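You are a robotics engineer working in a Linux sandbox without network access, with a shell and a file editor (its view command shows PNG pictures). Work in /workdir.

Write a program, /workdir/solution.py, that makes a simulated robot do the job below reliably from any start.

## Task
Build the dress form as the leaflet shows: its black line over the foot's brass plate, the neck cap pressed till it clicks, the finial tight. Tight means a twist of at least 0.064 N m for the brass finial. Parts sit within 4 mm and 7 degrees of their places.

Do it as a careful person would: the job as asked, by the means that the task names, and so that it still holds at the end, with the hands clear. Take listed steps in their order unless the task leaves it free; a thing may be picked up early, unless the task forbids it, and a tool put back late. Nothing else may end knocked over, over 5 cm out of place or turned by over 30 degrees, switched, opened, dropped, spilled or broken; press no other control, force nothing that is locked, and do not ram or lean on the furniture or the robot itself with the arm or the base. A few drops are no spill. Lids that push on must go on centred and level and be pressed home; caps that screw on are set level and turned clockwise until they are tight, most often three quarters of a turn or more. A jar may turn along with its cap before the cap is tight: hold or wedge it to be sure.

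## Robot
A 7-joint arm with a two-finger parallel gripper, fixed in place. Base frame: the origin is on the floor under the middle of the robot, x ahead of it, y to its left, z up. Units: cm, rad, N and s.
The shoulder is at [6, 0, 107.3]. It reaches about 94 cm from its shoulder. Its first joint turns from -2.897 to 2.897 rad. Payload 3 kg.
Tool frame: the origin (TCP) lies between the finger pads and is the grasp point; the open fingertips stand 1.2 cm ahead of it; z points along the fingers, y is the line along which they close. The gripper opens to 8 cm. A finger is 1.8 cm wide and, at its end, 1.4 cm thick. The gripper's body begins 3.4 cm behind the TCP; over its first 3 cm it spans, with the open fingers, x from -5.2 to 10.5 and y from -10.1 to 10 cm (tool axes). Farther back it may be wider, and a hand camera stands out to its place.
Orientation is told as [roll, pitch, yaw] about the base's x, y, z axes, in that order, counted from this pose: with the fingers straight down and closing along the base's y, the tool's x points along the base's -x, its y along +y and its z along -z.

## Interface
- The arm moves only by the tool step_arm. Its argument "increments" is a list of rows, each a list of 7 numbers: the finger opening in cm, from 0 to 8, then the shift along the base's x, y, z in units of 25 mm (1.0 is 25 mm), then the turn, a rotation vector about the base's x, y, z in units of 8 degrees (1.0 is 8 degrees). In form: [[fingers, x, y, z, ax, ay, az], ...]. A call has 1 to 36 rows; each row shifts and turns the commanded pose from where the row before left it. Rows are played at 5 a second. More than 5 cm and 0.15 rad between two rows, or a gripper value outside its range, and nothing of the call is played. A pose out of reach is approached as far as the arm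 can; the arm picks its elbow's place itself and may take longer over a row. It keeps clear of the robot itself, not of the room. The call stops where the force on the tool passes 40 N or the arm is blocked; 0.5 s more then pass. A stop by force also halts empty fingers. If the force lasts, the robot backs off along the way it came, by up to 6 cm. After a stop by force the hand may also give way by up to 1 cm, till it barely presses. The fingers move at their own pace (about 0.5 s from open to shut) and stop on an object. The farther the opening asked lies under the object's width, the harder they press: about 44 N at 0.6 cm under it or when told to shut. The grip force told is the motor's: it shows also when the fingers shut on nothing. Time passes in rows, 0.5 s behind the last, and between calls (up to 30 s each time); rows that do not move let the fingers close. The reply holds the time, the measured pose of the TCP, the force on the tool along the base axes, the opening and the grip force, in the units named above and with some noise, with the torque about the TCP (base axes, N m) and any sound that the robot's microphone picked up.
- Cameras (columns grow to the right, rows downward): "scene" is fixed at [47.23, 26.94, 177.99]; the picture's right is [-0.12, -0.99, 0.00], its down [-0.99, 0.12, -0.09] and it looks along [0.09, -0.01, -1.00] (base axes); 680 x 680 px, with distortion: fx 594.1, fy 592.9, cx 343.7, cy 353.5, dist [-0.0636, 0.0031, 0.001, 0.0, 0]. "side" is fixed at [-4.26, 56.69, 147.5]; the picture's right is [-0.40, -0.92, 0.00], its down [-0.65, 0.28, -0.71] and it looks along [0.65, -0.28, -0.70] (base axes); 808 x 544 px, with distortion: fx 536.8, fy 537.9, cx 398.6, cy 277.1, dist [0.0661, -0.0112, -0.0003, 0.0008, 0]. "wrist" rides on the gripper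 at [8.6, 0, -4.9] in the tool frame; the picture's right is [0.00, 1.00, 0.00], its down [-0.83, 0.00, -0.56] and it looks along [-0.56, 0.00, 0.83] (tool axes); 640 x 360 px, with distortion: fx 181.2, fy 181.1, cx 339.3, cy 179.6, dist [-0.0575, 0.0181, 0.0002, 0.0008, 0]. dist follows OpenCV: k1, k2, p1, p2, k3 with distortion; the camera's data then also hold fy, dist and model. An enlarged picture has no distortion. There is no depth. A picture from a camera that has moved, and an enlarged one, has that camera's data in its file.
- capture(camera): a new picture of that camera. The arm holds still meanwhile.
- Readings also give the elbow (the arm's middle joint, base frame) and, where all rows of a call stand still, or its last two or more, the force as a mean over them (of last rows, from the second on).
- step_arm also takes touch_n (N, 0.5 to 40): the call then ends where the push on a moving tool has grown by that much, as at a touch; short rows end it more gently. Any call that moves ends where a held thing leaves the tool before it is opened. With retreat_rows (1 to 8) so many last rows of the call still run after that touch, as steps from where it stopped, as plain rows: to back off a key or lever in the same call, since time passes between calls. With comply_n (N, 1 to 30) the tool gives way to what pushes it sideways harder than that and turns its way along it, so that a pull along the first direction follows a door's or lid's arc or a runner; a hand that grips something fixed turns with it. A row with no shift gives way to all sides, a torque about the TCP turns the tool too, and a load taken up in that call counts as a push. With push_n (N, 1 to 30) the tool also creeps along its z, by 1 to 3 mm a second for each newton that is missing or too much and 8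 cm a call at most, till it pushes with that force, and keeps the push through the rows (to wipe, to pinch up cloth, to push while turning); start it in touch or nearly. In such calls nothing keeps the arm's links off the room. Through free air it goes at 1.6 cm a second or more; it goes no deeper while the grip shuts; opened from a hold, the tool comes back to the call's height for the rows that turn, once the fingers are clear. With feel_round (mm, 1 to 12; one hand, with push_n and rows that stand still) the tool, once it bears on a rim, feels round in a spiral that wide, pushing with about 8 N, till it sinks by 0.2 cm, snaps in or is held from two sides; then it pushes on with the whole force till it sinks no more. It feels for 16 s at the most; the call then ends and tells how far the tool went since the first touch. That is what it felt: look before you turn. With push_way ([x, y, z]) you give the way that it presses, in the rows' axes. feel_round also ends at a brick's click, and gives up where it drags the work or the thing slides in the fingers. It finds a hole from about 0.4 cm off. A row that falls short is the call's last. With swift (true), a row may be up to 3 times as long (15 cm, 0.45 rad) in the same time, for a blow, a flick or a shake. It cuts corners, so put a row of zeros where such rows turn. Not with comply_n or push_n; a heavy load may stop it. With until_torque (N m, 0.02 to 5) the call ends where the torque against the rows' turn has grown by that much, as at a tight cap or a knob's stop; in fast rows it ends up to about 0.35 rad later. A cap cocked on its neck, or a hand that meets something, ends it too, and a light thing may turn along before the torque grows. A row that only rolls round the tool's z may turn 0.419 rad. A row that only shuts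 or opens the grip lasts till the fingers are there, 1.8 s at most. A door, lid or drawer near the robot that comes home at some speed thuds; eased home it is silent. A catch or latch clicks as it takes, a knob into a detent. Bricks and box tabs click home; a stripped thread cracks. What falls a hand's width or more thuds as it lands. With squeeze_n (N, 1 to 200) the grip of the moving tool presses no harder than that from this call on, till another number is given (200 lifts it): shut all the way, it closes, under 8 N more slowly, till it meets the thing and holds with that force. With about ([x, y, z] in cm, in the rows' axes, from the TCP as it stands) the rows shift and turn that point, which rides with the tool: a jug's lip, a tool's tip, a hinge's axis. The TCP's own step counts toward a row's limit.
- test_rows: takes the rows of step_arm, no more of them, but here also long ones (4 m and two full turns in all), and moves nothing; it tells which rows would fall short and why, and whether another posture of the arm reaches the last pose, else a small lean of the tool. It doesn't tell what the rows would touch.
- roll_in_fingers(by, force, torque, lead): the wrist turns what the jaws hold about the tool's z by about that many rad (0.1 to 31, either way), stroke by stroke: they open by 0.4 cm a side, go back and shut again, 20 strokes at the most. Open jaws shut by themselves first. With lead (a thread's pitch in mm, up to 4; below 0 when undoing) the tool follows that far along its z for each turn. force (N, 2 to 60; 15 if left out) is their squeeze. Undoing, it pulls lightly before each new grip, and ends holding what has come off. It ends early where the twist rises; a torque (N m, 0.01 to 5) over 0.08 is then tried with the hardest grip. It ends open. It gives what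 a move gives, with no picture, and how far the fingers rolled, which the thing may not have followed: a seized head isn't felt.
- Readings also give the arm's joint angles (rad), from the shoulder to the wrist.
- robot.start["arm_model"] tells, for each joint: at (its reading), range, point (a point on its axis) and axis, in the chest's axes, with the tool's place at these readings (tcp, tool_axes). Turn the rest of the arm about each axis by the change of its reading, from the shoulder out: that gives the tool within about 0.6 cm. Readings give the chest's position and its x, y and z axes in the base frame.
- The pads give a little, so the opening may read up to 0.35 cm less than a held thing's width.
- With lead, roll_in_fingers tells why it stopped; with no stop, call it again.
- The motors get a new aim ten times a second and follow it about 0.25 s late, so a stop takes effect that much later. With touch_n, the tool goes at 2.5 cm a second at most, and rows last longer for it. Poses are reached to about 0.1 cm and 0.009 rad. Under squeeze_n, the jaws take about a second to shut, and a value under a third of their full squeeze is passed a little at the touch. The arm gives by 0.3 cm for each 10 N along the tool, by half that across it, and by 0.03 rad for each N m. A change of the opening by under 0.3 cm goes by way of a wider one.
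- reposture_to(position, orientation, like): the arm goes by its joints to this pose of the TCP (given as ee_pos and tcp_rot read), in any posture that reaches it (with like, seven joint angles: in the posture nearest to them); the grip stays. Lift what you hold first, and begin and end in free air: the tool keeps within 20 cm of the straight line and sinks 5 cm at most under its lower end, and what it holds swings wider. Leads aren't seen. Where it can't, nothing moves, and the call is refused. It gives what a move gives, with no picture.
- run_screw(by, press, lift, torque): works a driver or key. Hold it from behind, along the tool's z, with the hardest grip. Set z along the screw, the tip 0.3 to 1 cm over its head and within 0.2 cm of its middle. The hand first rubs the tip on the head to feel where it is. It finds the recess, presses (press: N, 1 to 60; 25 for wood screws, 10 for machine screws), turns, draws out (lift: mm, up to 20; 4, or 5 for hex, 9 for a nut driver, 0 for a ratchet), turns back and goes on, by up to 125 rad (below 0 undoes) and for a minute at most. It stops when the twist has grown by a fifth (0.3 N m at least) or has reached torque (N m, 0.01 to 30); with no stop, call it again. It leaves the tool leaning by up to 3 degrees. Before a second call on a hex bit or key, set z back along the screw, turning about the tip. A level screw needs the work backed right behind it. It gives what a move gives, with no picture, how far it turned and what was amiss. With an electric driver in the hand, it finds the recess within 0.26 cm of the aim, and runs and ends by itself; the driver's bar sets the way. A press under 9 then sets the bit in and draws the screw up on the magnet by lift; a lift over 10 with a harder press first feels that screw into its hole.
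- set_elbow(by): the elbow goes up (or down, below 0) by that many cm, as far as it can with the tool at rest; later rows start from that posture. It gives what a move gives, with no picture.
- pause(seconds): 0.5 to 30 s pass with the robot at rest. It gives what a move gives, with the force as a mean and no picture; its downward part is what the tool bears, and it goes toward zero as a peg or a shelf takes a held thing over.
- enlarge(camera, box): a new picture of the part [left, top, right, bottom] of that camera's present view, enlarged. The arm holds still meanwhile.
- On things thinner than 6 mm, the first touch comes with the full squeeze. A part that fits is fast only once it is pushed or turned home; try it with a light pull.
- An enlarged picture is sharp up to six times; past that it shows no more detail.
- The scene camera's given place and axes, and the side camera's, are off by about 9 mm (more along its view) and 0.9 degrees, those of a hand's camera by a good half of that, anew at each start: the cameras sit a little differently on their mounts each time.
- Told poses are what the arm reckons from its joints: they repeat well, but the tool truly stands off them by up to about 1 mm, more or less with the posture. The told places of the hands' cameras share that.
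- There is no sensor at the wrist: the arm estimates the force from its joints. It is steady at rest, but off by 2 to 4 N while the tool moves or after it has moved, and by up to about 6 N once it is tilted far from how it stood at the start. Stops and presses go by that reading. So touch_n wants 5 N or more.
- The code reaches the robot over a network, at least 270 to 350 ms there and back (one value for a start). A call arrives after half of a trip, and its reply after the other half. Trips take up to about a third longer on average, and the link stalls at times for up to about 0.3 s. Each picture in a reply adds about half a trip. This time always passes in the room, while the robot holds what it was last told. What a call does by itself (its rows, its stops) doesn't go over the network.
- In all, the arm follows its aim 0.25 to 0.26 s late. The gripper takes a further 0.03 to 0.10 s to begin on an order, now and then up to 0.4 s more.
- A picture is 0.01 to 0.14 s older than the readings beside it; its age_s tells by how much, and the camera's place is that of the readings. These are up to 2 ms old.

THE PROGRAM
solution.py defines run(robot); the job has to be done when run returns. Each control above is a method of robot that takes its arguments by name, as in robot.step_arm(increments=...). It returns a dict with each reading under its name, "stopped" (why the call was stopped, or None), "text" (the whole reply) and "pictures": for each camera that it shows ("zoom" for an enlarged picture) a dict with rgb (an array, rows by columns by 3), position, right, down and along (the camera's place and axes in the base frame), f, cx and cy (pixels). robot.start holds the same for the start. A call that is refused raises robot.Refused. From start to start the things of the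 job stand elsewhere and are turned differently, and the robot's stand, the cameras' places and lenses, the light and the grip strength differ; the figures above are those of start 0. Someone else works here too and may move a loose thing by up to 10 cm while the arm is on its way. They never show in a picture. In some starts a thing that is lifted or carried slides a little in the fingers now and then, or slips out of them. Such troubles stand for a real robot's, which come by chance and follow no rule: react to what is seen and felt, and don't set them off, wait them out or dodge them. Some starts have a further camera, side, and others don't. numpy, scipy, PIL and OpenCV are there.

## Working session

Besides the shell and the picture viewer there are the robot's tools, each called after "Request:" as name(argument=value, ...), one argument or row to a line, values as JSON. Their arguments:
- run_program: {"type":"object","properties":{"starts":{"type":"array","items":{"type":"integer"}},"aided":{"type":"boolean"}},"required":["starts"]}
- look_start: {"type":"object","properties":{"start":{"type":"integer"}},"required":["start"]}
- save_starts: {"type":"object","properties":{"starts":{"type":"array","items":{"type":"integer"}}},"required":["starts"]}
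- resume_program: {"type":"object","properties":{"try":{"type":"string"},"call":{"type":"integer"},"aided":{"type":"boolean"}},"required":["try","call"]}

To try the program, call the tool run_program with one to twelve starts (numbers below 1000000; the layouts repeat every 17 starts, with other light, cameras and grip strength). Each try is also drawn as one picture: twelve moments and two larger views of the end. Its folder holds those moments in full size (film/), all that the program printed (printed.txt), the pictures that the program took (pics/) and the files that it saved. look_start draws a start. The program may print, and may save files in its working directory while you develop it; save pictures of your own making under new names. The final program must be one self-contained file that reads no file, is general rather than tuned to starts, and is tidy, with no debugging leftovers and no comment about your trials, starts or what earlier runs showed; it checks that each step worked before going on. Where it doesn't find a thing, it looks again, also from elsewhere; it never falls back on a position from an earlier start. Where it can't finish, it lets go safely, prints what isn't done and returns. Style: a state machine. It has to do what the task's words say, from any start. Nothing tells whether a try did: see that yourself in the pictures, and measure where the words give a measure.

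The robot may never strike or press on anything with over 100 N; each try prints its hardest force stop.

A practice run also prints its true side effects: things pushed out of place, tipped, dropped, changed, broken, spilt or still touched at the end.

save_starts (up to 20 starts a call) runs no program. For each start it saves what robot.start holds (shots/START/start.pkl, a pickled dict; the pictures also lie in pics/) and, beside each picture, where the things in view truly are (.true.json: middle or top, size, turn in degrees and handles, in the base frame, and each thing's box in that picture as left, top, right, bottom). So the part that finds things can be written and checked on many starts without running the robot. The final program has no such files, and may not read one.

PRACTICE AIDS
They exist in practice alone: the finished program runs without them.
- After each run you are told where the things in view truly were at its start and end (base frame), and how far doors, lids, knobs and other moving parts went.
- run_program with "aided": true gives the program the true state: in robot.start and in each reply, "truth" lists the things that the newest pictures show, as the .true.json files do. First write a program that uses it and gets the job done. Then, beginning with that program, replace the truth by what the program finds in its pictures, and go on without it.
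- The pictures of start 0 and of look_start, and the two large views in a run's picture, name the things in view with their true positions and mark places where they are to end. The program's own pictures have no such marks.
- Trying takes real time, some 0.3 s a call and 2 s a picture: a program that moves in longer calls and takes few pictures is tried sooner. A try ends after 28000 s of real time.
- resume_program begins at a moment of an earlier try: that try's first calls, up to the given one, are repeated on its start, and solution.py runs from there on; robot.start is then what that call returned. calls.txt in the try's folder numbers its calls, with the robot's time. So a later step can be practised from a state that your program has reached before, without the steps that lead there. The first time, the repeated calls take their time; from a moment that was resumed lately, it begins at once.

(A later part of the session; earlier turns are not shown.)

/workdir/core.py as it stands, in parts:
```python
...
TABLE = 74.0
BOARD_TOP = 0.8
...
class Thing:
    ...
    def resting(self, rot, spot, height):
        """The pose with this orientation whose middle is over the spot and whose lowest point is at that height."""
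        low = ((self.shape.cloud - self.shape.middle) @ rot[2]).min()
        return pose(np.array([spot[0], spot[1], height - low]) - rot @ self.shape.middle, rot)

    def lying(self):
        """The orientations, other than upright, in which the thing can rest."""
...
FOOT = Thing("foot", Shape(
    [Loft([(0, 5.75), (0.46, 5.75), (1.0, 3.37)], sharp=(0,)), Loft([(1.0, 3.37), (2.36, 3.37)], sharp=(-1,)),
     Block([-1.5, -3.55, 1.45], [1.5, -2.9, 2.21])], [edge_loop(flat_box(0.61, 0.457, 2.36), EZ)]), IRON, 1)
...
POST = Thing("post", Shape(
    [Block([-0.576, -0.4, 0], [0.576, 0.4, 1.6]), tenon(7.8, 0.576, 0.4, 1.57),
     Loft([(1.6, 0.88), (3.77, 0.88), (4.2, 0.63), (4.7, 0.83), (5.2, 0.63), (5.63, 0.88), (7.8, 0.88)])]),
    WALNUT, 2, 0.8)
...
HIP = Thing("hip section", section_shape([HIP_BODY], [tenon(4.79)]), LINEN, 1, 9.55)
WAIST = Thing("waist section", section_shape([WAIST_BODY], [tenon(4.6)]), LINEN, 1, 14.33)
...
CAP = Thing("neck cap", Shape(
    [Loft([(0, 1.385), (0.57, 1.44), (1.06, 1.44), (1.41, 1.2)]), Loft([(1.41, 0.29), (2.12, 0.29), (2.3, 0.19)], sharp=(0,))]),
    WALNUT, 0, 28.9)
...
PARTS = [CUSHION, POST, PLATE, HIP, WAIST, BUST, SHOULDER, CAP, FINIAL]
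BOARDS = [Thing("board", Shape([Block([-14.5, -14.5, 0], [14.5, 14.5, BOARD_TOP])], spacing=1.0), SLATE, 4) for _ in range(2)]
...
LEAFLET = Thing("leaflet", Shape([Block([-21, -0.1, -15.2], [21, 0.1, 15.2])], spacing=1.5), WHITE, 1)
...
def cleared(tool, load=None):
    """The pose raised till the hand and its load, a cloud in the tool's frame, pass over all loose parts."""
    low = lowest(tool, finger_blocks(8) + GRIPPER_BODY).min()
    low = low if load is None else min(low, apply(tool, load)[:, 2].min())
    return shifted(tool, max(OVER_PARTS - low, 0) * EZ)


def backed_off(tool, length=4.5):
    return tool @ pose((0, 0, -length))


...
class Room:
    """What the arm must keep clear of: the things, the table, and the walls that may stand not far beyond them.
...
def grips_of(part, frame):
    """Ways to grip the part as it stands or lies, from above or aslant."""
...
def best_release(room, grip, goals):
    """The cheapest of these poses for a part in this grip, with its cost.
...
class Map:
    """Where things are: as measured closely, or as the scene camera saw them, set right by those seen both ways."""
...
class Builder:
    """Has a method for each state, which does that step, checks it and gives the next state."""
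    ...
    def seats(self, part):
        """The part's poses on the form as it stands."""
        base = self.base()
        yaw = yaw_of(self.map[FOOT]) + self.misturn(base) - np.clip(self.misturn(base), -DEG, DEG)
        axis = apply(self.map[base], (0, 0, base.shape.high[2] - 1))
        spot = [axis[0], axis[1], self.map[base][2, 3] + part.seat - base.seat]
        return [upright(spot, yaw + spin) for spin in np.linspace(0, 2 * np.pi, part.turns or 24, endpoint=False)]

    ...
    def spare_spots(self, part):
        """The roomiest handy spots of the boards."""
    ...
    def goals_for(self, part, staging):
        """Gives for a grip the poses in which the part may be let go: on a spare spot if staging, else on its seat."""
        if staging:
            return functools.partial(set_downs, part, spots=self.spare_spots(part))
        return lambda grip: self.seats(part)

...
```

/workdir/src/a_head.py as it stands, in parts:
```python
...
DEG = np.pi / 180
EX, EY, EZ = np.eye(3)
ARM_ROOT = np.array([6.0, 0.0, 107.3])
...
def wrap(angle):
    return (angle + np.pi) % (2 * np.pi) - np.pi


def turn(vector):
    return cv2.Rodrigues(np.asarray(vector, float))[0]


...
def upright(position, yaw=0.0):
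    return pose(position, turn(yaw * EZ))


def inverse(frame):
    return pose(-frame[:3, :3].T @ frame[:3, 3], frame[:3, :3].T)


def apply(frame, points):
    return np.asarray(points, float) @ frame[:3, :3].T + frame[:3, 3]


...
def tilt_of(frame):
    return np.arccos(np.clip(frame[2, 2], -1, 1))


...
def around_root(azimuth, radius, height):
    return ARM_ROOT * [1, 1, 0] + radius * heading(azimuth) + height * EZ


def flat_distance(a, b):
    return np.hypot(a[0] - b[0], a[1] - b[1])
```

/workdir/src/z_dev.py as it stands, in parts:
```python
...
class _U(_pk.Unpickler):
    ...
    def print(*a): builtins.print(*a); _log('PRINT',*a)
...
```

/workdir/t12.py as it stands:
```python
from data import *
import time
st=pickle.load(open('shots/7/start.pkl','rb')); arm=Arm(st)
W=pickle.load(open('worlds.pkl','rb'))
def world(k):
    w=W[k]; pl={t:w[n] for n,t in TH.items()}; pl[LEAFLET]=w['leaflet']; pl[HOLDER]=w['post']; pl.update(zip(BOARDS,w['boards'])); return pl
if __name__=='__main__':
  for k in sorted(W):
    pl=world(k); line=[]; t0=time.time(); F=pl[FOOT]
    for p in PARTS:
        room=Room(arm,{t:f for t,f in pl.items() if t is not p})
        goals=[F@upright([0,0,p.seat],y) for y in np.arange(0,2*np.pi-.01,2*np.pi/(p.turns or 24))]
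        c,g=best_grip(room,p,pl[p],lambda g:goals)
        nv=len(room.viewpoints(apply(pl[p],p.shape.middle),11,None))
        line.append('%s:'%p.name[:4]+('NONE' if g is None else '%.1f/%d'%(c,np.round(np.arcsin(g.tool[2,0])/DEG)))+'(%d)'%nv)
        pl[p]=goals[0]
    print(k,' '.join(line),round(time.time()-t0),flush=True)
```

```bash
cd /workdir && cat > t17.py <<'EOF'
from t12 import *
import sys
def why(p,rot,yaw,r=58):
    fr=p.resting(turn(yaw*EZ)@rot,around_root(0.5,r,0),TABLE)
    room=Room(arm,{LEAFLET:upright(around_root(0.5,105,90))})
    gs=sorted(grips_of(p,fr),key=lambda g:g.cost)
    out=[]
    for g in gs[:6]:
        load=apply(inverse(g.tool),p.shape.cloud); t=fr@g.tool
        gaps,j,spare=room.gaps([t,backed_off(t),cleared(backed_off(t)),cleared(t,load)],g.opening)
        out.append('p%.0f lean%.0f gap%.2f sp%.2f'%(np.arctan2(g.tool[2,0],-g.tool[2,2])/DEG,np.arccos(-t[2,2])/DEG,gaps.min(),spare.min()))
    print(p.name[:5],int(tilt_of(rot)/DEG),'up-dir %.0f'%(wrap(np.arctan2(fr[1,2],fr[0,2])-0.5)/DEG),len(gs),' | '.join(out))
for p,i in ((CAP,0),(POST,1),(HIP,1),(WAIST,3)):
    for yaw in np.arange(0,6.2,np.pi/3): why(p,p.lying()[i],yaw)
EOF
python t17.py
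```

```text
neck  101 up-dir 151 20 p-60 lean42 gap0.90 sp0.66 | p-72 lean30 gap0.90 sp0.72 | p84 lean18 gap0.90 sp0.68 | p-84 lean18 gap0.90 sp0.68 | p96 lean6 gap0.90 sp0.85 | p-96 lean6 gap0.90 sp0.85
neck  101 up-dir -149 20 p-60 lean42 gap-1.00 sp-1.00 | p-72 lean30 gap-1.00 sp-1.00 | p84 lean18 gap0.90 sp0.70 | p-84 lean18 gap-1.00 sp-1.00 | p96 lean6 gap0.90 sp0.85 | p-96 lean6 gap-1.00 sp-1.00
neck  101 up-dir -89 20 p-60 lean42 gap0.90 sp0.98 | p-72 lean30 gap0.90 sp1.02 | p84 lean18 gap0.90 sp0.97 | p-84 lean18 gap0.90 sp0.97 | p96 lean6 gap0.90 sp0.93 | p-96 lean6 gap0.90 sp0.69
neck  101 up-dir -29 20 p-60 lean42 gap0.90 sp0.65 | p-72 lean30 gap0.90 sp0.89 | p84 lean18 gap0.90 sp0.84 | p-84 lean18 gap0.90 sp1.00 | p96 lean6 gap0.90 sp0.92 | p-96 lean6 gap0.90 sp1.00
neck  101 up-dir 31 20 p-60 lean42 gap0.90 sp0.68 | p-72 lean30 gap0.90 sp0.89 | p84 lean18 gap0.90 sp0.11 | p-84 lean18 gap0.90 sp1.00 | p96 lean6 gap0.90 sp0.03 | p-96 lean6 gap0.90 sp1.00
neck  101 up-dir 91 20 p-60 lean42 gap0.90 sp0.99 | p-72 lean30 gap0.90 sp1.00 | p84 lean18 gap-1.00 sp-1.00 | p-84 lean18 gap0.90 sp0.96 | p96 lean6 gap0.90 sp0.32 | p-96 lean6 gap0.90 sp0.93
post 89 up-dir -118 16 p-48 lean41 gap0.76 sp0.83 | p-60 lean29 gap0.76 sp0.81 | p72 lean17 gap0.76 sp0.81 | p-72 lean17 gap0.76 sp0.64 | p84 lean5 gap0.76 sp0.84 | p-84 lean5 gap0.76 sp0.25
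post 89 up-dir -58 16 p-48 lean41 gap0.76 sp0.78 | p-60 lean29 gap0.76 sp0.89 | p72 lean17 gap0.76 sp0.97 | p-72 lean17 gap0.76 sp0.97 | p84 lean5 gap0.76 sp1.02 | p-84 lean5 gap0.76 sp1.02
post 89 up-dir 2 16 p-48 lean41 gap-1.00 sp-1.00 | p-60 lean29 gap0.76 sp0.63 | p72 lean17 gap0.76 sp0.49 | p-72 lean17 gap0.76 sp0.88 | p84 lean5 gap0.76 sp0.49 | p-84 lean5 gap0.76 sp0.97
post 89 up-dir 62 16 p-48 lean41 gap0.76 sp0.82 | p-60 lean29 gap0.76 sp0.92 | p72 lean17 gap-1.00 sp-1.00 | p-72 lean17 gap0.76 sp0.99 | p84 lean5 gap-1.00 sp-1.00 | p-84 lean5 gap0.76 sp1.03
post 89 up-dir 122 16 p-48 lean41 gap0.76 sp0.77 | p-60 lean29 gap0.76 sp0.76 | p72 lean17 gap0.76 sp0.22 | p-72 lean17 gap0.76 sp0.76 | p84 lean5 gap0.76 sp0.80 | p-84 lean5 gap0.76 sp0.80
post 89 up-dir -178 16 p-48 lean41 gap-1.00 sp-1.00 | p-60 lean29 gap0.76 sp0.11 | p72 lean17 gap0.76 sp0.45 | p-72 lean17 gap0.76 sp0.23 | p84 lean5 gap0.76 sp0.69 | p-84 lean5 gap0.76 sp0.39
hip s 103 up-dir 63 4 p-60 lean43 gap1.00 sp0.86 | p-72 lean31 gap1.00 sp0.96 | p-84 lean19 gap1.00 sp1.03 | p84 lean19 gap-1.00 sp-1.00
hip s 103 up-dir 123 4 p-60 lean43 gap1.00 sp0.78 | p-72 lean31 gap1.00 sp0.78 | p-84 lean19 gap1.00 sp0.77 | p84 lean19 gap1.00 sp0.20
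hip s 103 up-dir -177 4 p-60 lean43 gap-1.00 sp-1.00 | p-72 lean31 gap1.00 sp0.11 | p-84 lean19 gap1.00 sp0.09 | p84 lean19 gap1.00 sp0.45
hip s 103 up-dir -117 4 p-60 lean43 gap1.00 sp0.85 | p-72 lean31 gap1.00 sp0.84 | p-84 lean19 gap1.00 sp0.65 | p84 lean19 gap1.00 sp0.84
hip s 103 up-dir -57 4 p-60 lean43 gap1.00 sp0.80 | p-72 lean31 gap1.00 sp0.92 | p-84 lean19 gap1.00 sp1.00 | p84 lean19 gap1.00 sp1.00
hip s 103 up-dir 3 4 p-60 lean43 gap-1.00 sp-1.00 | p-72 lean31 gap1.00 sp0.71 | p-84 lean19 gap1.00 sp0.93 | p84 lean19 gap1.00 sp0.49
waist 96 up-dir 68 5 p-60 lean37 gap1.00 sp0.95 | p-72 lean25 gap1.00 sp1.03 | p72 lean25 gap-1.00 sp-1.00 | p-84 lean14 gap1.00 sp0.98 | p84 lean14 gap-1.00 sp-1.00
waist 96 up-dir 128 5 p-60 lean37 gap1.00 sp0.73 | p-72 lean25 gap1.00 sp0.72 | p72 lean25 gap-1.00 sp-1.00 | p-84 lean14 gap1.00 sp0.70 | p84 lean14 gap1.00 sp0.59
waist 96 up-dir -172 5 p-60 lean37 gap-1.00 sp-1.00 | p-72 lean25 gap-1.00 sp-1.00 | p72 lean25 gap0.90 sp0.58 | p-84 lean14 gap-1.00 sp-1.00 | p84 lean14 gap1.00 sp0.69
waist 96 up-dir -112 5 p-60 lean37 gap1.00 sp0.93 | p-72 lean25 gap1.00 sp0.78 | p72 lean25 gap0.90 sp0.92 | p-84 lean14 gap1.00 sp0.50 | p84 lean14 gap1.00 sp0.94
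waist 96 up-dir -52 5 p-60 lean37 gap1.00 sp0.81 | p-72 lean25 gap1.00 sp0.92 | p72 lean25 gap0.90 sp0.92 | p-84 lean14 gap1.00 sp1.00 | p84 lean14 gap1.00 sp1.00
waist 96 up-dir 8 5 p-60 lean37 gap0.73 sp0.53 | p-72 lean25 gap1.00 sp0.87 | p72 lean25 gap0.90 sp0.50 | p-84 lean14 gap1.00 sp0.99 | p84 lean14 gap1.00 sp0.51
```

```bash
cd /workdir && cat > t18.py <<'EOF'
from t12 import *
import sys,types
rng=np.random.default_rng(int(sys.argv[1]))
def case(p,rot):
    k=int(rng.integers(17)); pl=world(k); F=pl[FOOT]
    b=Builder.__new__(Builder); b.hand=types.SimpleNamespace(arm=arm); b.map=Map(); b.built=[FOOT]; b.awkward=[]; b.failed_grips=[]; b.part=p
    for q in PARTS[:PARTS.index(p)]: pl[q]=F@upright([0,0,q.seat]); b.built.append(q)
    src=pl.pop(p)[:3,3]
    for _ in range(100):
        u=rng.random(); spot=src*u+F[:3,3]*(1-u)+rng.normal(0,3,3)
        onb=any((np.abs(apply(inverse(pl[B]),spot)[:2])<14.5).all() for B in BOARDS)
        fr=p.resting(turn(rng.random()*7*EZ)@rot,spot,TABLE+BOARD_TOP*onb)
        if Room(arm,{t:f for t,f in pl.items() if t not in BOARDS}).tree.query(apply(fr,p.shape.cloud))[0].min()>0.5: break
    b.map.measured=dict(pl); room=b.room(); b.map.measured[p]=fr
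    gs=sorted(grips_of(p,fr),key=lambda g:g.cost); out=[]
    for g in gs[:5]:
        load=apply(inverse(g.tool),p.shape.cloud); t=fr@g.tool
        gaps,j,spare=room.gaps([t,backed_off(t),cleared(backed_off(t)),cleared(t,load)],g.opening)
        out.append('p%.0f gap%.2f sp%.2f seat %.1f stage %.1f'%(np.arctan2(g.tool[2,0],-g.tool[2,2])/DEG,gaps.min(),spare.min(),best_release(room,g,b.seats(p))[0],best_release(room,g,b.goals_for(p,True)(g))[0]))
    print(p.name[:5],k,'onb',onb,'dform %.0f'%flat_distance(spot,F[:3,3]),'r %.0f'%flat_distance(spot,ARM_ROOT),len(gs),len(b.spare_spots(p)),' | '.join(out))
for p,i in ((CAP,0),(POST,1),(HIP,1),(WAIST,3)):
    for _ in range(6): case(p,p.lying()[i])
EOF
python t18.py 0
```

```text
neck  14 onb True dform 10 r 69 20 2 p-60 gap-0.93 sp0.74 seat 0.0 stage 4.5 | p-72 gap-1.26 sp0.66 seat 0.2 stage 8.5 | p84 gap-1.26 sp0.83 seat 0.2 stage 6.4 | p-84 gap-1.26 sp0.83 seat 1.4 stage 10.3 | p96 gap-1.00 sp0.89 seat 2.4 stage 9.2
neck  10 onb True dform 28 r 56 20 2 p-60 gap0.33 sp0.71 seat 0.0 stage 4.5 | p-72 gap0.32 sp0.73 seat 0.1 stage 8.7 | p84 gap0.34 sp0.41 seat 0.3 stage 7.5 | p-84 gap0.34 sp0.73 seat 2.5 stage 10.3 | p96 gap0.32 sp0.79 seat 2.4 stage 9.3
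neck  11 onb True dform 24 r 65 20 2 p-60 gap0.33 sp0.63 seat 0.0 stage 5.1 | p-72 gap0.57 sp0.60 seat 0.0 stage 7.9 | p84 gap0.44 sp0.74 seat 0.5 stage 7.5 | p-84 gap0.44 sp0.74 seat 0.1 stage 9.4 | p96 gap0.30 sp0.98 seat 3.3 stage 9.0
neck  0 onb False dform 11 r 60 20 2 p-60 gap-1.00 sp-1.00 seat 0.0 stage 4.5 | p-72 gap-1.00 sp-1.00 seat 0.2 stage 8.5 | p84 gap0.00 sp0.67 seat 0.3 stage 5.8 | p-84 gap-1.00 sp-1.00 seat 1.6 stage 10.2 | p96 gap-0.12 sp0.90 seat 2.4 stage 9.1
neck  0 onb True dform 17 r 59 20 2 p-60 gap-1.00 sp-1.00 seat 0.0 stage 4.5 | p-72 gap-1.00 sp-1.00 seat 0.2 stage 8.5 | p84 gap0.38 sp0.58 seat 0.3 stage 5.8 | p-84 gap-1.00 sp-1.00 seat 1.6 stage 10.2 | p96 gap0.37 sp0.87 seat 2.4 stage 9.1
neck  11 onb True dform 20 r 64 20 2 p-60 gap-1.00 sp-1.00 seat 0.0 stage 5.1 | p-72 gap-1.00 sp-1.00 seat 0.0 stage 7.9 | p84 gap0.01 sp0.89 seat 0.5 stage 7.5 | p-84 gap-1.00 sp-1.00 seat 0.1 stage 9.4 | p96 gap-0.13 sp0.99 seat 3.3 stage 9.0
post 9 onb True dform 13 r 54 16 2 p-48 gap0.00 sp0.50 seat 2.1 stage 0.0 | p-60 gap0.15 sp0.88 seat inf stage 0.0 | p72 gap0.34 sp0.50 seat 0.2 stage 0.2 | p-72 gap0.34 sp1.00 seat inf stage 3.2 | p84 gap0.29 sp0.50 seat 0.3 stage 0.6
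post 12 onb True dform 10 r 59 16 2 p-48 gap0.00 sp1.00 seat inf stage 0.0 | p-60 gap0.00 sp1.04 seat inf stage 0.0 | p72 gap0.00 sp1.00 seat 0.3 stage 0.2 | p-72 gap0.00 sp0.92 seat inf stage 3.1 | p84 gap0.32 sp0.97 seat 0.4 stage 0.2
post 6 onb True dform 11 r 66 16 2 p-48 gap0.00 sp0.81 seat 0.2 stage 0.0 | p-60 gap0.00 sp0.87 seat 0.2 stage 0.0 | p72 gap0.00 sp0.91 seat 0.2 stage 0.2 | p-72 gap0.00 sp0.88 seat inf stage 2.8 | p84 gap0.32 sp0.93 seat inf stage 0.2
post 14 onb False dform 13 r 68 16 2 p-48 gap-1.00 sp-1.00 seat inf stage 0.0 | p-60 gap-0.00 sp0.47 seat inf stage 0.0 | p72 gap-1.00 sp-1.00 seat 0.2 stage 0.1 | p-72 gap0.00 sp0.72 seat inf stage 3.1 | p84 gap-1.00 sp-1.00 seat 1.6 stage 0.2
post 0 onb True dform 13 r 60 16 2 p-48 gap-1.00 sp-1.00 seat 1.0 stage 0.1 | p-60 gap0.48 sp0.17 seat inf stage 0.1 | p72 gap0.47 sp0.50 seat 0.2 stage 0.2 | p-72 gap0.47 sp0.50 seat inf stage 2.9 | p84 gap0.34 sp0.75 seat 2.3 stage 1.6
post 7 onb False dform 11 r 57 16 2 p-48 gap-0.25 sp0.74 seat 0.1 stage 0.1 | p-60 gap0.00 sp0.74 seat 0.1 stage 0.1 | p72 gap0.00 sp0.18 seat inf stage 0.2 | p-72 gap0.00 sp0.73 seat 0.3 stage 2.9 | p84 gap0.00 sp0.76 seat inf stage 0.7
hip s 8 onb True dform 33 r 69 4 2 p-60 gap0.06 sp0.69 seat inf stage 2.0 | p-72 gap0.03 sp0.77 seat inf stage 3.4 | p-84 gap0.00 sp0.83 seat inf stage 5.2 | p84 gap-1.00 sp-1.00 seat inf stage 1.9
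hip s 0 onb True dform 36 r 78 4 2 p-60 gap-1.00 sp-1.00 seat inf stage 2.0 | p-72 gap-1.00 sp-1.00 seat inf stage 3.4 | p-84 gap1.00 sp0.15 seat inf stage 5.2 | p84 gap1.00 sp0.10 seat inf stage 2.8
hip s 3 onb True dform 38 r 81 4 2 p-60 gap-1.00 sp-1.00 seat 0.0 stage 2.0 | p-72 gap-1.00 sp-1.00 seat 0.0 stage 3.4 | p-84 gap-1.00 sp-1.00 seat 1.1 stage 5.3 | p84 gap-1.00 sp-1.00 seat inf stage 3.4
hip s 3 onb True dform 33 r 74 4 2 p-60 gap-1.00 sp-1.00 seat 0.0 stage 2.0 | p-72 gap-1.72 sp-1.00 seat 0.0 stage 3.4 | p-84 gap-0.73 sp0.35 seat 1.1 stage 5.3 | p84 gap-0.73 sp0.35 seat inf stage 3.4
hip s 8 onb True dform 34 r 69 4 2 p-60 gap0.50 sp0.04 seat inf stage 2.0 | p-72 gap0.45 sp0.54 seat inf stage 3.4 | p-84 gap0.10 sp0.77 seat inf stage 5.2 | p84 gap-1.00 sp-1.00 seat inf stage 1.9
hip s 16 onb False dform 10 r 65 4 2 p-60 gap-1.50 sp0.90 seat 0.2 stage 2.0 | p-72 gap-1.35 sp0.78 seat inf stage 3.4 | p-84 gap-0.85 sp0.76 seat inf stage 5.2 | p84 gap-0.85 sp0.76 seat inf stage 1.7
waist 4 onb True dform 31 r 60 5 2 p-60 gap0.36 sp0.88 seat inf stage 2.5 | p-72 gap0.86 sp0.96 seat inf stage 3.9 | p72 gap0.00 sp0.96 seat 0.2 stage 0.3 | p-84 gap1.00 sp1.01 seat inf stage 6.1 | p84 gap0.66 sp1.01 seat 0.5 stage 1.8
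waist 14 onb True dform 18 r 72 5 2 p-60 gap0.00 sp0.77 seat inf stage 2.5 | p-72 gap0.00 sp0.81 seat inf stage 3.9 | p72 gap0.00 sp0.00 seat 0.2 stage 0.2 | p-84 gap0.00 sp0.83 seat inf stage 6.1 | p84 gap0.00 sp0.26 seat 0.4 stage 1.7
waist 10 onb True dform 23 r 44 5 2 p-60 gap0.11 sp1.04 seat inf stage 2.5 | p-72 gap0.76 sp0.85 seat inf stage 4.0 | p72 gap0.00 sp0.63 seat 0.3 stage 0.2 | p-84 gap1.00 sp0.68 seat inf stage 6.1 | p84 gap0.70 sp0.66 seat 0.5 stage 1.7
waist 1 onb False dform 10 r 69 5 2 p-60 gap-1.00 sp-1.00 seat inf stage 2.4 | p-72 gap-1.00 sp-1.00 seat inf stage 3.9 | p72 gap-1.00 sp-1.00 seat 0.2 stage 0.2 | p-84 gap0.00 sp0.59 seat inf stage 6.1 | p84 gap0.00 sp0.46 seat 0.4 stage 1.7
waist 11 onb True dform 30 r 65 5 2 p-60 gap-0.79 sp0.78 seat inf stage 2.5 | p-72 gap0.98 sp0.87 seat inf stage 3.9 | p72 gap-1.00 sp-1.00 seat inf stage 0.2 | p-84 gap1.00 sp0.93 seat inf stage 5.9 | p84 gap-1.00 sp-1.00 seat inf stage 1.7
waist 8 onb True dform 28 r 67 5 2 p-60 gap-1.00 sp-1.00 seat inf stage 2.5 | p-72 gap1.00 sp0.01 seat inf stage 4.0 | p72 gap0.33 sp0.01 seat inf stage 0.3 | p-84 gap1.00 sp0.70 seat inf stage 6.1 | p84 gap1.00 sp0.70 seat inf stage 1.8
```

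Request:
run_program(
  starts=[141,143,145,146,147,148,150,152,136,137,139,144],
  aided=true,
)

```text
start 141: the program ran to its end; ended at 1131 s after 477 calls; force stops 0; side effects: none; picture: runs/020_start141/film.png
truly, at the start (base frame, cm): dress form foot middle [51.1, 41.1, 75.2], turned 160.0 degrees; pin cushion middle [42.6, 26.7, 74.9], turned 156.0 degrees; turned post middle [33.0, 48.6, 79.6], turned -45.0 degrees; oval plate middle [25.3, 31.7, 75.9], turned 129.0 degrees; hip section middle [82.9, 20.0, 78.1], turned 2.0 degrees; waist section middle [7.2, 52.9, 78.0], turned 63.0 degrees; bust section middle [55.7, 17.8, 77.9], turned 161.0 degrees; shoulder section middle [35.4, 64.9, 78.1], turned 145.0 degrees; neck cap middle [58.4, -3.9, 75.1], turned 64.0 degrees; brass finial middle [35.5, 23.8, 75.4], turned -73.0 degrees; dress form parts board middle [27.4, 54.2, 75.2], turned -45.0 degrees
truly, at the end (base frame, cm): dress form foot middle [51.1, 41.1, 75.2], turned 160.0 degrees; pin cushion middle [51.1, 41.1, 77.3], turned 15.0 degrees; turned post middle [51.1, 41.1, 79.5], turned 159.0 degrees; oval plate middle [51.2, 41.1, 84.0], turned -20.0 degrees; hip section middle [51.2, 40.9, 86.9], turned 160.0 degrees; waist section middle [51.2, 41.0, 91.6], turned 159.0 degrees; bust section middle [51.5, 41.4, 96.0], turned 159.0 degrees; shoulder section middle [51.4, 41.2, 100.4], turned 159.0 degrees; neck cap middle [51.3, 41.1, 104.2], turned 102.0 degrees; brass finial middle [51.3, 41.1, 105.8], turned 8.0 degrees
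post, carry: the arm was stopped: stopped in row 16: the held thing left the tool; the commanded pose is now the measured one
waist section, inspect: it is not where it was thought to be
The dress form is built.
real 1811 s, clock 1131, calls 477

start 143: the program ran to its end; ended at 971 s after 404 calls; force stops 0; side effects: none; picture: runs/020_start143/film.png
truly, at the start (base frame, cm): dress form foot middle [63.1, 30.3, 75.2], turned 158.0 degrees; pin cushion middle [37.5, 24.9, 74.9], turned 14.0 degrees; turned post middle [47.2, 41.5, 79.6], turned -45.0 degrees; oval plate middle [23.8, 49.6, 76.2], turned 28.0 degrees; hip section middle [82.7, 17.9, 78.2], turned -3.0 degrees; waist section middle [55.8, 43.7, 78.1], turned 139.0 degrees; bust section middle [79.0, 1.3, 77.9], turned -70.0 degrees; shoulder section middle [34.4, 41.3, 78.1], turned -168.0 degrees; neck cap middle [56.0, 15.3, 75.1], turned -58.0 degrees; brass finial middle [66.8, 1.8, 76.2], turned -135.0 degrees; dress form parts board middle [79.3, 9.3, 74.4], turned -45.0 degrees
truly, at the end (base frame, cm): dress form foot middle [63.1, 30.3, 75.2], turned 158.0 degrees; pin cushion middle [63.1, 30.3, 77.3], turned -171.0 degrees; turned post middle [63.1, 30.3, 79.5], turned -22.0 degrees; oval plate middle [63.1, 30.3, 84.0], turned 159.0 degrees; hip section middle [63.1, 30.1, 86.9], turned 158.0 degrees; waist section middle [63.2, 30.2, 91.6], turned 158.0 degrees; bust section middle [63.4, 30.7, 96.0], turned 159.0 degrees; shoulder section middle [63.2, 30.4, 100.4], turned 158.0 degrees; neck cap middle [63.2, 30.3, 104.0], turned 129.0 degrees; brass finial middle [63.2, 30.3, 105.7], turned -127.0 degrees
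The dress form is built.
real 1593 s, clock 971, calls 404

start 145: the program ran to its end; ended at 961 s after 469 calls; force stops 0; side effects: none; picture: runs/020_start145/film.png
truly, at the start (base frame, cm): dress form foot middle [50.8, 26.7, 75.2], turned 55.0 degrees; pin cushion middle [53.0, 50.9, 75.7], turned -59.0 degrees; turned post middle [43.2, 45.3, 79.6], turned -47.0 degrees; oval plate middle [33.9, 51.1, 76.2], turned 121.0 degrees; hip section middle [87.2, 12.3, 78.2], turned 99.0 degrees; waist section middle [29.2, 64.7, 77.9], turned 105.0 degrees; bust section middle [65.6, 21.6, 77.9], turned -46.0 degrees; shoulder section middle [18.8, 50.2, 78.1], turned -80.0 degrees; neck cap middle [64.5, -2.0, 75.7], turned -160.0 degrees; brass finial middle [76.4, -3.2, 76.2], turned -31.0 degrees
truly, at the end (base frame, cm): dress form foot middle [50.8, 26.7, 75.2], turned 55.0 degrees; pin cushion middle [50.8, 26.8, 77.3], turned -48.0 degrees; turned post middle [50.7, 27.0, 79.6], turned 55.0 degrees; oval plate middle [50.6, 27.5, 84.1], turned 54.0 degrees; hip section middle [50.4, 28.2, 86.9], turned 54.0 degrees; waist section middle [50.4, 29.0, 91.5], turned 54.0 degrees; bust section middle [50.6, 29.6, 95.9], turned 54.0 degrees; shoulder section middle [58.2, 33.0, 77.3], turned -99.0 degrees; neck cap middle [58.3, 32.9, 81.1], turned 8.0 degrees; brass finial middle [58.3, 32.9, 83.4], turned 52.0 degrees
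foot, seek: the arm fell short
pin cushion, grasp: it is no longer where it was measured
pin cushion, inspect: it is not where it was thought to be
pin cushion, seek: the arm fell short
Not done: the neck cap, the finial, the black line over the brass plate
real 1437 s, clock 960, calls 469

start 146: the program ran to its end; ended at 1083 s after 467 calls; force stops 0; side effects: none; picture: runs/020_start146/film.png
truly, at the start (base frame, cm): dress form foot middle [50.5, 40.8, 75.2], turned -72.0 degrees; pin cushion middle [16.4, 64.5, 75.6], turned 102.0 degrees; turned post middle [33.0, 48.6, 79.6], turned -45.0 degrees; oval plate middle [39.4, 69.3, 75.4], turned 146.0 degrees; hip section middle [79.3, 17.6, 78.2], turned -51.0 degrees; waist section middle [25.1, 40.9, 78.1], turned -96.0 degrees; bust section middle [43.3, 23.8, 77.1], turned -136.0 degrees; shoulder section middle [25.4, 72.0, 78.1], turned 69.0 degrees; neck cap middle [60.8, 0.4, 75.9], turned -91.0 degrees; brass finial middle [63.2, 28.5, 76.2], turned -6.0 degrees; dress form parts board middle [27.4, 54.2, 75.2], turned -45.0 degrees
truly, at the end (base frame, cm): dress form foot middle [50.5, 40.8, 75.2], turned -72.0 degrees; pin cushion middle [50.5, 40.8, 77.3], turned -12.0 degrees; turned post middle [50.5, 40.9, 79.5], turned -73.0 degrees; oval plate middle [50.5, 40.9, 84.0], turned -71.0 degrees; hip section middle [50.7, 40.9, 86.9], turned -72.0 degrees; waist section middle [50.5, 40.8, 91.6], turned -73.0 degrees; bust section middle [50.1, 40.7, 96.0], turned -71.0 degrees; shoulder section middle [50.3, 40.7, 100.4], turned -72.0 degrees; neck cap middle [50.4, 40.8, 104.2], turned 3.0 degrees; brass finial middle [50.4, 40.8, 105.8], turned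 38.0 degrees
bust section, carry: the arm was stopped: stopped in row 10: the held thing left the tool; the commanded pose is now the measured one
bust section, grasp: it is no longer where it was measured
bust section, inspect: it is not where it was thought to be
bust section, seat: it did not go onto its seat
finial, seat: it did not go onto its seat
The dress form is built.
real 1741 s, clock 1083, calls 467

start 147: the program ran to its end; ended at 1013 s after 415 calls; force stops 0; side effects: none; picture: runs/020_start147/film.png
truly, at the start (base frame, cm): dress form foot middle [57.7, 28.1, 75.2], turned 155.0 degrees; pin cushion middle [44.5, 59.0, 75.7], turned -44.0 degrees; turned post middle [47.2, 41.5, 79.6], turned -45.0 degrees; oval plate middle [27.8, 47.6, 76.2], turned 158.0 degrees; hip section middle [74.8, 19.8, 78.2], turned 99.0 degrees; waist section middle [34.6, 62.2, 77.9], turned -110.0 degrees; bust section middle [45.9, 18.5, 77.1], turned 132.0 degrees; shoulder section middle [51.3, 49.4, 78.1], turned -21.0 degrees; neck cap middle [73.3, 8.6, 75.9], turned 23.0 degrees; brass finial middle [56.3, 8.7, 75.4], turned 31.0 degrees; dress form parts board middle [78.9, 11.2, 74.4], turned -45.0 degrees
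truly, at the end (base frame, cm): dress form foot middle [57.7, 28.1, 75.2], turned 155.0 degrees; pin cushion middle [57.8, 28.1, 77.3], turned -173.0 degrees; turned post middle [57.8, 28.1, 79.5], turned 155.0 degrees; oval plate middle [57.8, 28.1, 84.0], turned 155.0 degrees; hip section middle [57.7, 27.9, 86.9], turned 153.0 degrees; waist section middle [57.8, 28.0, 91.6], turned 154.0 degrees; bust section middle [58.1, 28.4, 96.0], turned 154.0 degrees; shoulder section middle [58.0, 28.2, 100.4], turned 155.0 degrees; neck cap middle [57.9, 28.1, 104.2], turned 42.0 degrees; brass finial middle [57.9, 28.1, 105.8], turned -11.0 degrees
The dress form is built.
real 1847 s, clock 1013, calls 415

start 148: the program ran to its end; ended at 933 s after 370 calls; force stops 0; side effects: none; picture: runs/020_start148/film.png
truly, at the start (base frame, cm): dress form foot middle [58.3, 29.3, 75.2], turned -85.0 degrees; pin cushion middle [53.5, 3.8, 75.3], turned -158.0 degrees; turned post middle [43.6, 38.0, 79.6], turned -45.0 degrees; oval plate middle [24.1, 32.6, 75.9], turned 160.0 degrees; hip section middle [82.6, -1.6, 78.2], turned -18.0 degrees; waist section middle [32.0, 38.4, 78.1], turned -50.0 degrees; bust section middle [74.7, 20.3, 77.9], turned 147.0 degrees; shoulder section middle [50.7, 59.8, 77.3], turned -162.0 degrees; neck cap middle [42.2, 19.1, 75.1], turned -64.0 degrees; brass finial middle [50.4, 12.9, 75.4], turned -122.0 degrees; dress form parts board middle [38.0, 43.6, 75.2], turned -45.0 degrees; dress form leaflet middle [77.2, 42.3, 87.3], turned -46.0 degrees
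truly, at the end (base frame, cm): dress form foot middle [58.3, 29.3, 75.2], turned -85.0 degrees; pin cushion middle [58.2, 29.4, 77.3], turned -145.0 degrees; turned post middle [58.3, 29.3, 79.5], turned 98.0 degrees; oval plate middle [58.3, 29.3, 84.0], turned 97.0 degrees; hip section middle [58.5, 29.4, 86.9], turned -85.0 degrees; waist section middle [58.4, 29.3, 91.6], turned -85.0 degrees; bust section middle [57.9, 29.3, 96.0], turned -83.0 degrees; shoulder section middle [58.2, 29.3, 100.4], turned -85.0 degrees; neck cap middle [58.4, 29.3, 104.2], turned -16.0 degrees; brass finial middle [58.4, 29.3, 105.8], turned -63.0 degrees
The dress form is built.
real 1465 s, clock 932, calls 370

start 150: the program ran to its end; ended at 696 s after 338 calls; force stops 0; side effects: none; picture: runs/020_start150/film.png
truly, at the start (base frame, cm): dress form foot middle [59.6, 41.0, 75.2], turned -112.0 degrees; pin cushion middle [34.0, 45.9, 75.7], turned -154.0 degrees; turned post middle [43.8, 52.0, 79.6], turned -39.0 degrees; oval plate middle [48.5, 33.2, 75.4], turned -34.0 degrees; hip section middle [64.2, 9.2, 78.1], turned -143.0 degrees; waist section middle [37.8, 75.1, 78.1], turned -30.0 degrees; bust section middle [69.5, 30.3, 77.9], turned 137.0 degrees; shoulder section middle [44.8, 64.4, 78.1], turned -144.0 degrees; neck cap middle [77.5, 10.4, 75.9], turned -77.0 degrees; brass finial middle [49.8, 22.5, 75.4], turned 31.0 degrees
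truly, at the end (base frame, cm): dress form foot middle [59.6, 41.0, 75.2], turned -112.0 degrees; pin cushion middle [59.6, 41.0, 77.3], turned -146.0 degrees; turned post middle [59.6, 41.0, 79.5], turned -112.0 degrees; oval plate middle [59.5, 41.0, 84.0], turned 68.0 degrees; hip section middle [59.8, 41.0, 86.9], turned -112.0 degrees; waist section middle [59.6, 41.0, 91.6], turned -112.0 degrees; bust section middle [59.2, 41.2, 96.0], turned -113.0 degrees; shoulder section middle [59.5, 41.1, 100.4], turned -111.0 degrees; neck cap middle [77.5, 10.4, 75.9], turned -77.0 degrees; brass finial middle [49.8, 22.5, 75.4], turned 31.0 degrees
oval plate, grasp: it is no longer where it was measured
oval plate, inspect: it is not where it was thought to be
Not done: the neck cap, the finial, the black line over the brass plate
real 1105 s, clock 696, calls 338

start 152: the program ran to its end; ended at 968 s after 389 calls; force stops 0; side effects: none; picture: runs/020_start152/film.png
truly, at the start (base frame, cm): dress form foot middle [58.4, 26.2, 75.2], turned 73.0 degrees; pin cushion middle [33.1, 39.3, 75.7], turned -164.0 degrees; turned post middle [47.2, 41.5, 79.6], turned -45.0 degrees; oval plate middle [54.7, 40.5, 76.2], turned 53.0 degrees; hip section middle [84.6, 7.9, 78.2], turned -132.0 degrees; waist section middle [33.6, 54.2, 78.1], turned -77.0 degrees; bust section middle [50.5, 14.5, 77.1], turned -63.0 degrees; shoulder section middle [50.0, 61.1, 77.9], turned 13.0 degrees; neck cap middle [75.4, -4.9, 75.9], turned -59.0 degrees; brass finial middle [59.1, -1.3, 75.1], turned -48.0 degrees; dress form parts board middle [41.5, 47.2, 75.2], turned -45.0 degrees
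truly, at the end (base frame, cm): dress form foot middle [58.4, 26.2, 75.2], turned 73.0 degrees; pin cushion middle [58.4, 26.2, 77.3], turned 14.0 degrees; turned post middle [58.4, 26.1, 79.5], turned 73.0 degrees; oval plate middle [58.4, 26.1, 84.0], turned -107.0 degrees; hip section middle [58.2, 26.2, 86.9], turned 71.0 degrees; waist section middle [58.3, 26.2, 91.6], turned 72.0 degrees; bust section middle [58.8, 26.1, 96.0], turned 74.0 degrees; shoulder section middle [58.4, 26.1, 100.4], turned 73.0 degrees; neck cap middle [58.3, 26.2, 104.2], turned -30.0 degrees; brass finial middle [58.3, 26.2, 105.8], turned -37.0 degrees
The dress form is built.
real 1540 s, clock 968, calls 389

start 136: the program ran to its end; ended at 611 s after 323 calls; force stops 0; side effects: none; picture: runs/020_start136/film.png
truly, at the start (base frame, cm): dress form foot middle [60.0, 36.6, 75.2], turned 71.0 degrees; pin cushion middle [53.7, 52.5, 75.7], turned -72.0 degrees; turned post middle [47.0, 48.9, 79.6], turned -45.0 degrees; oval plate middle [39.0, 61.2, 76.2], turned -147.0 degrees; hip section middle [82.1, 8.5, 78.2], turned -114.0 degrees; waist section middle [27.3, 41.8, 77.3], turned 155.0 degrees; bust section middle [71.5, 25.2, 77.9], turned 110.0 degrees; shoulder section middle [51.1, 68.6, 77.8], turned -102.0 degrees; neck cap middle [58.0, 10.2, 75.1], turned 83.0 degrees; brass finial middle [90.9, 21.5, 76.2], turned -8.0 degrees
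truly, at the end (base frame, cm): dress form foot middle [60.0, 36.6, 75.2], turned 71.0 degrees; pin cushion middle [60.0, 36.7, 77.3], turned 119.0 degrees; turned post middle [60.0, 36.7, 79.5], turned -108.0 degrees; oval plate middle [60.0, 36.7, 84.0], turned 72.0 degrees; hip section middle [59.8, 36.8, 86.9], turned 72.0 degrees; waist section middle [59.9, 36.8, 91.6], turned 72.0 degrees; bust section middle [60.3, 36.7, 96.0], turned 72.0 degrees; shoulder section middle [51.1, 68.6, 77.8], turned -102.0 degrees; neck cap middle [58.0, 10.2, 75.1], turned 83.0 degrees; brass finial middle [90.9, 21.5, 76.2], turned -8.0 degrees
shoulder section, inspect: it is not where it was thought to be
shoulder section, seek: the arm fell short
shoulder section, recover: the arm fell short
shoulder section, recover: the arm fell short
shoulder section, recover: the arm fell short
shoulder section, recover: the arm fell short
shoulder section, recover: the arm fell short
shoulder section, recover: the arm fell short
shoulder section, recover: the arm fell short
shoulder section, recover: the arm fell short
shoulder section, recover: the arm fell short
shoulder section, recover: the arm fell short
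shoulder section, recover: the arm fell short
shoulder section, recover: the arm fell short
shoulder section, recover: the arm fell short
shoulder section, recover: the arm fell short
shoulder section, recover: the arm fell short
Not done: the shoulder section, the neck cap, the finial, the black line over the brass plate
real 932 s, clock 610, calls 322

start 137: the program ran to its end; ended at 988 s after 408 calls; force stops 0; side effects: none; picture: runs/020_start137/film.png
truly, at the start (base frame, cm): dress form foot middle [60.1, 48.0, 75.2], turned -105.0 degrees; pin cushion middle [48.6, 36.5, 74.9], turned -23.0 degrees; turned post middle [43.6, 59.2, 79.6], turned -45.0 degrees; oval plate middle [18.9, 66.8, 76.2], turned 10.0 degrees; hip section middle [87.5, 26.1, 78.2], turned 5.0 degrees; waist section middle [49.0, 64.1, 78.1], turned -134.0 degrees; bust section middle [78.5, 16.2, 77.9], turned 130.0 degrees; shoulder section middle [34.9, 77.0, 78.1], turned -67.0 degrees; neck cap middle [59.2, 16.5, 75.1], turned -81.0 degrees; brass finial middle [76.4, 37.5, 76.2], turned 161.0 degrees
truly, at the end (base frame, cm): dress form foot middle [60.1, 48.0, 75.2], turned -105.0 degrees; pin cushion middle [60.1, 48.0, 77.3], turned -38.0 degrees; turned post middle [60.1, 48.0, 79.5], turned -104.0 degrees; oval plate middle [60.1, 48.0, 84.0], turned 76.0 degrees; hip section middle [60.3, 47.9, 86.9], turned -107.0 degrees; waist section middle [60.2, 48.0, 91.6], turned -107.0 degrees; bust section middle [59.7, 48.1, 96.0], turned -105.0 degrees; shoulder section middle [60.0, 48.0, 100.4], turned -105.0 degrees; neck cap middle [60.2, 48.0, 104.0], turned -96.0 degrees; brass finial middle [60.2, 48.0, 105.7], turned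 121.0 degrees
The dress form is built.
real 1589 s, clock 987, calls 408

start 139: the program ran to its end; ended at 1075 s after 430 calls; force stops 0; side effects: none; picture: runs/020_start139/film.png
truly, at the start (base frame, cm): dress form foot middle [52.2, 20.2, 75.2], turned -42.0 degrees; pin cushion middle [47.7, 39.9, 75.7], turned -115.0 degrees; turned post middle [40.1, 34.4, 79.6], turned -45.0 degrees; oval plate middle [15.7, 42.7, 76.2], turned -56.0 degrees; hip section middle [83.2, -0.1, 78.2], turned 37.0 degrees; waist section middle [29.3, 40.1, 78.1], turned 2.0 degrees; bust section middle [72.0, 8.5, 77.9], turned 40.0 degrees; shoulder section middle [33.3, 59.0, 78.1], turned -95.0 degrees; neck cap middle [56.9, 10.7, 75.6], turned -108.0 degrees; brass finial middle [58.2, -10.7, 75.4], turned 176.0 degrees; dress form parts board middle [34.4, 40.1, 75.2], turned -45.0 degrees; dress form leaflet middle [72.2, 39.7, 87.3], turned -43.0 degrees
truly, at the end (base frame, cm): dress form foot middle [52.2, 20.2, 75.2], turned -42.0 degrees; pin cushion middle [52.3, 20.3, 77.3], turned -172.0 degrees; turned post middle [52.2, 20.2, 79.5], turned -41.0 degrees; oval plate middle [52.2, 20.2, 84.0], turned 140.0 degrees; hip section middle [52.4, 20.3, 86.9], turned -39.0 degrees; waist section middle [52.3, 20.2, 91.6], turned -40.0 degrees; bust section middle [52.0, 19.8, 96.0], turned -40.0 degrees; shoulder section middle [52.2, 20.0, 100.4], turned -42.0 degrees; neck cap middle [52.3, 20.1, 104.2], turned -136.0 degrees; brass finial middle [52.3, 20.1, 105.8], turned -167.0 degrees
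bust section, inspect: it is not where it was thought to be
The dress form is built.
real 1878 s, clock 1075, calls 430

start 144: the program ran to its end; ended at 1043 s after 433 calls; force stops 0; side effects: none; picture: runs/020_start144/film.png
truly, at the start (base frame, cm): dress form foot middle [41.2, 40.7, 75.2], turned -36.0 degrees; pin cushion middle [27.6, 60.7, 75.7], turned -102.0 degrees; turned post middle [36.6, 59.2, 79.6], turned -45.0 degrees; oval plate middle [10.9, 63.4, 76.2], turned 174.0 degrees; hip section middle [81.8, 18.8, 78.0], turned -123.0 degrees; waist section middle [22.2, 70.0, 78.1], turned 83.0 degrees; bust section middle [61.3, 24.4, 77.9], turned 83.0 degrees; shoulder section middle [43.9, 67.5, 78.1], turned 131.0 degrees; neck cap middle [55.3, 52.5, 75.1], turned 39.0 degrees; brass finial middle [70.5, 40.0, 76.2], turned -1.0 degrees; dress form parts board middle [67.0, 25.0, 74.4], turned -36.0 degrees
truly, at the end (base frame, cm): dress form foot middle [41.2, 40.8, 75.2], turned -36.0 degrees; pin cushion middle [41.2, 40.8, 77.3], turned -174.0 degrees; turned post middle [41.2, 40.7, 79.5], turned 145.0 degrees; oval plate middle [41.2, 40.7, 84.0], turned 145.0 degrees; hip section middle [41.3, 40.8, 86.9], turned -37.0 degrees; waist section middle [41.3, 40.7, 91.6], turned -37.0 degrees; bust section middle [41.0, 40.4, 96.0], turned -36.0 degrees; shoulder section middle [41.1, 40.6, 100.4], turned -35.0 degrees; neck cap middle [41.2, 40.7, 104.2], turned 34.0 degrees; brass finial middle [41.2, 40.7, 105.8], turned -22.0 degrees
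pin cushion, inspect: it is not where it was thought to be
The dress form is built.
real 1789 s, clock 1043, calls 433
```

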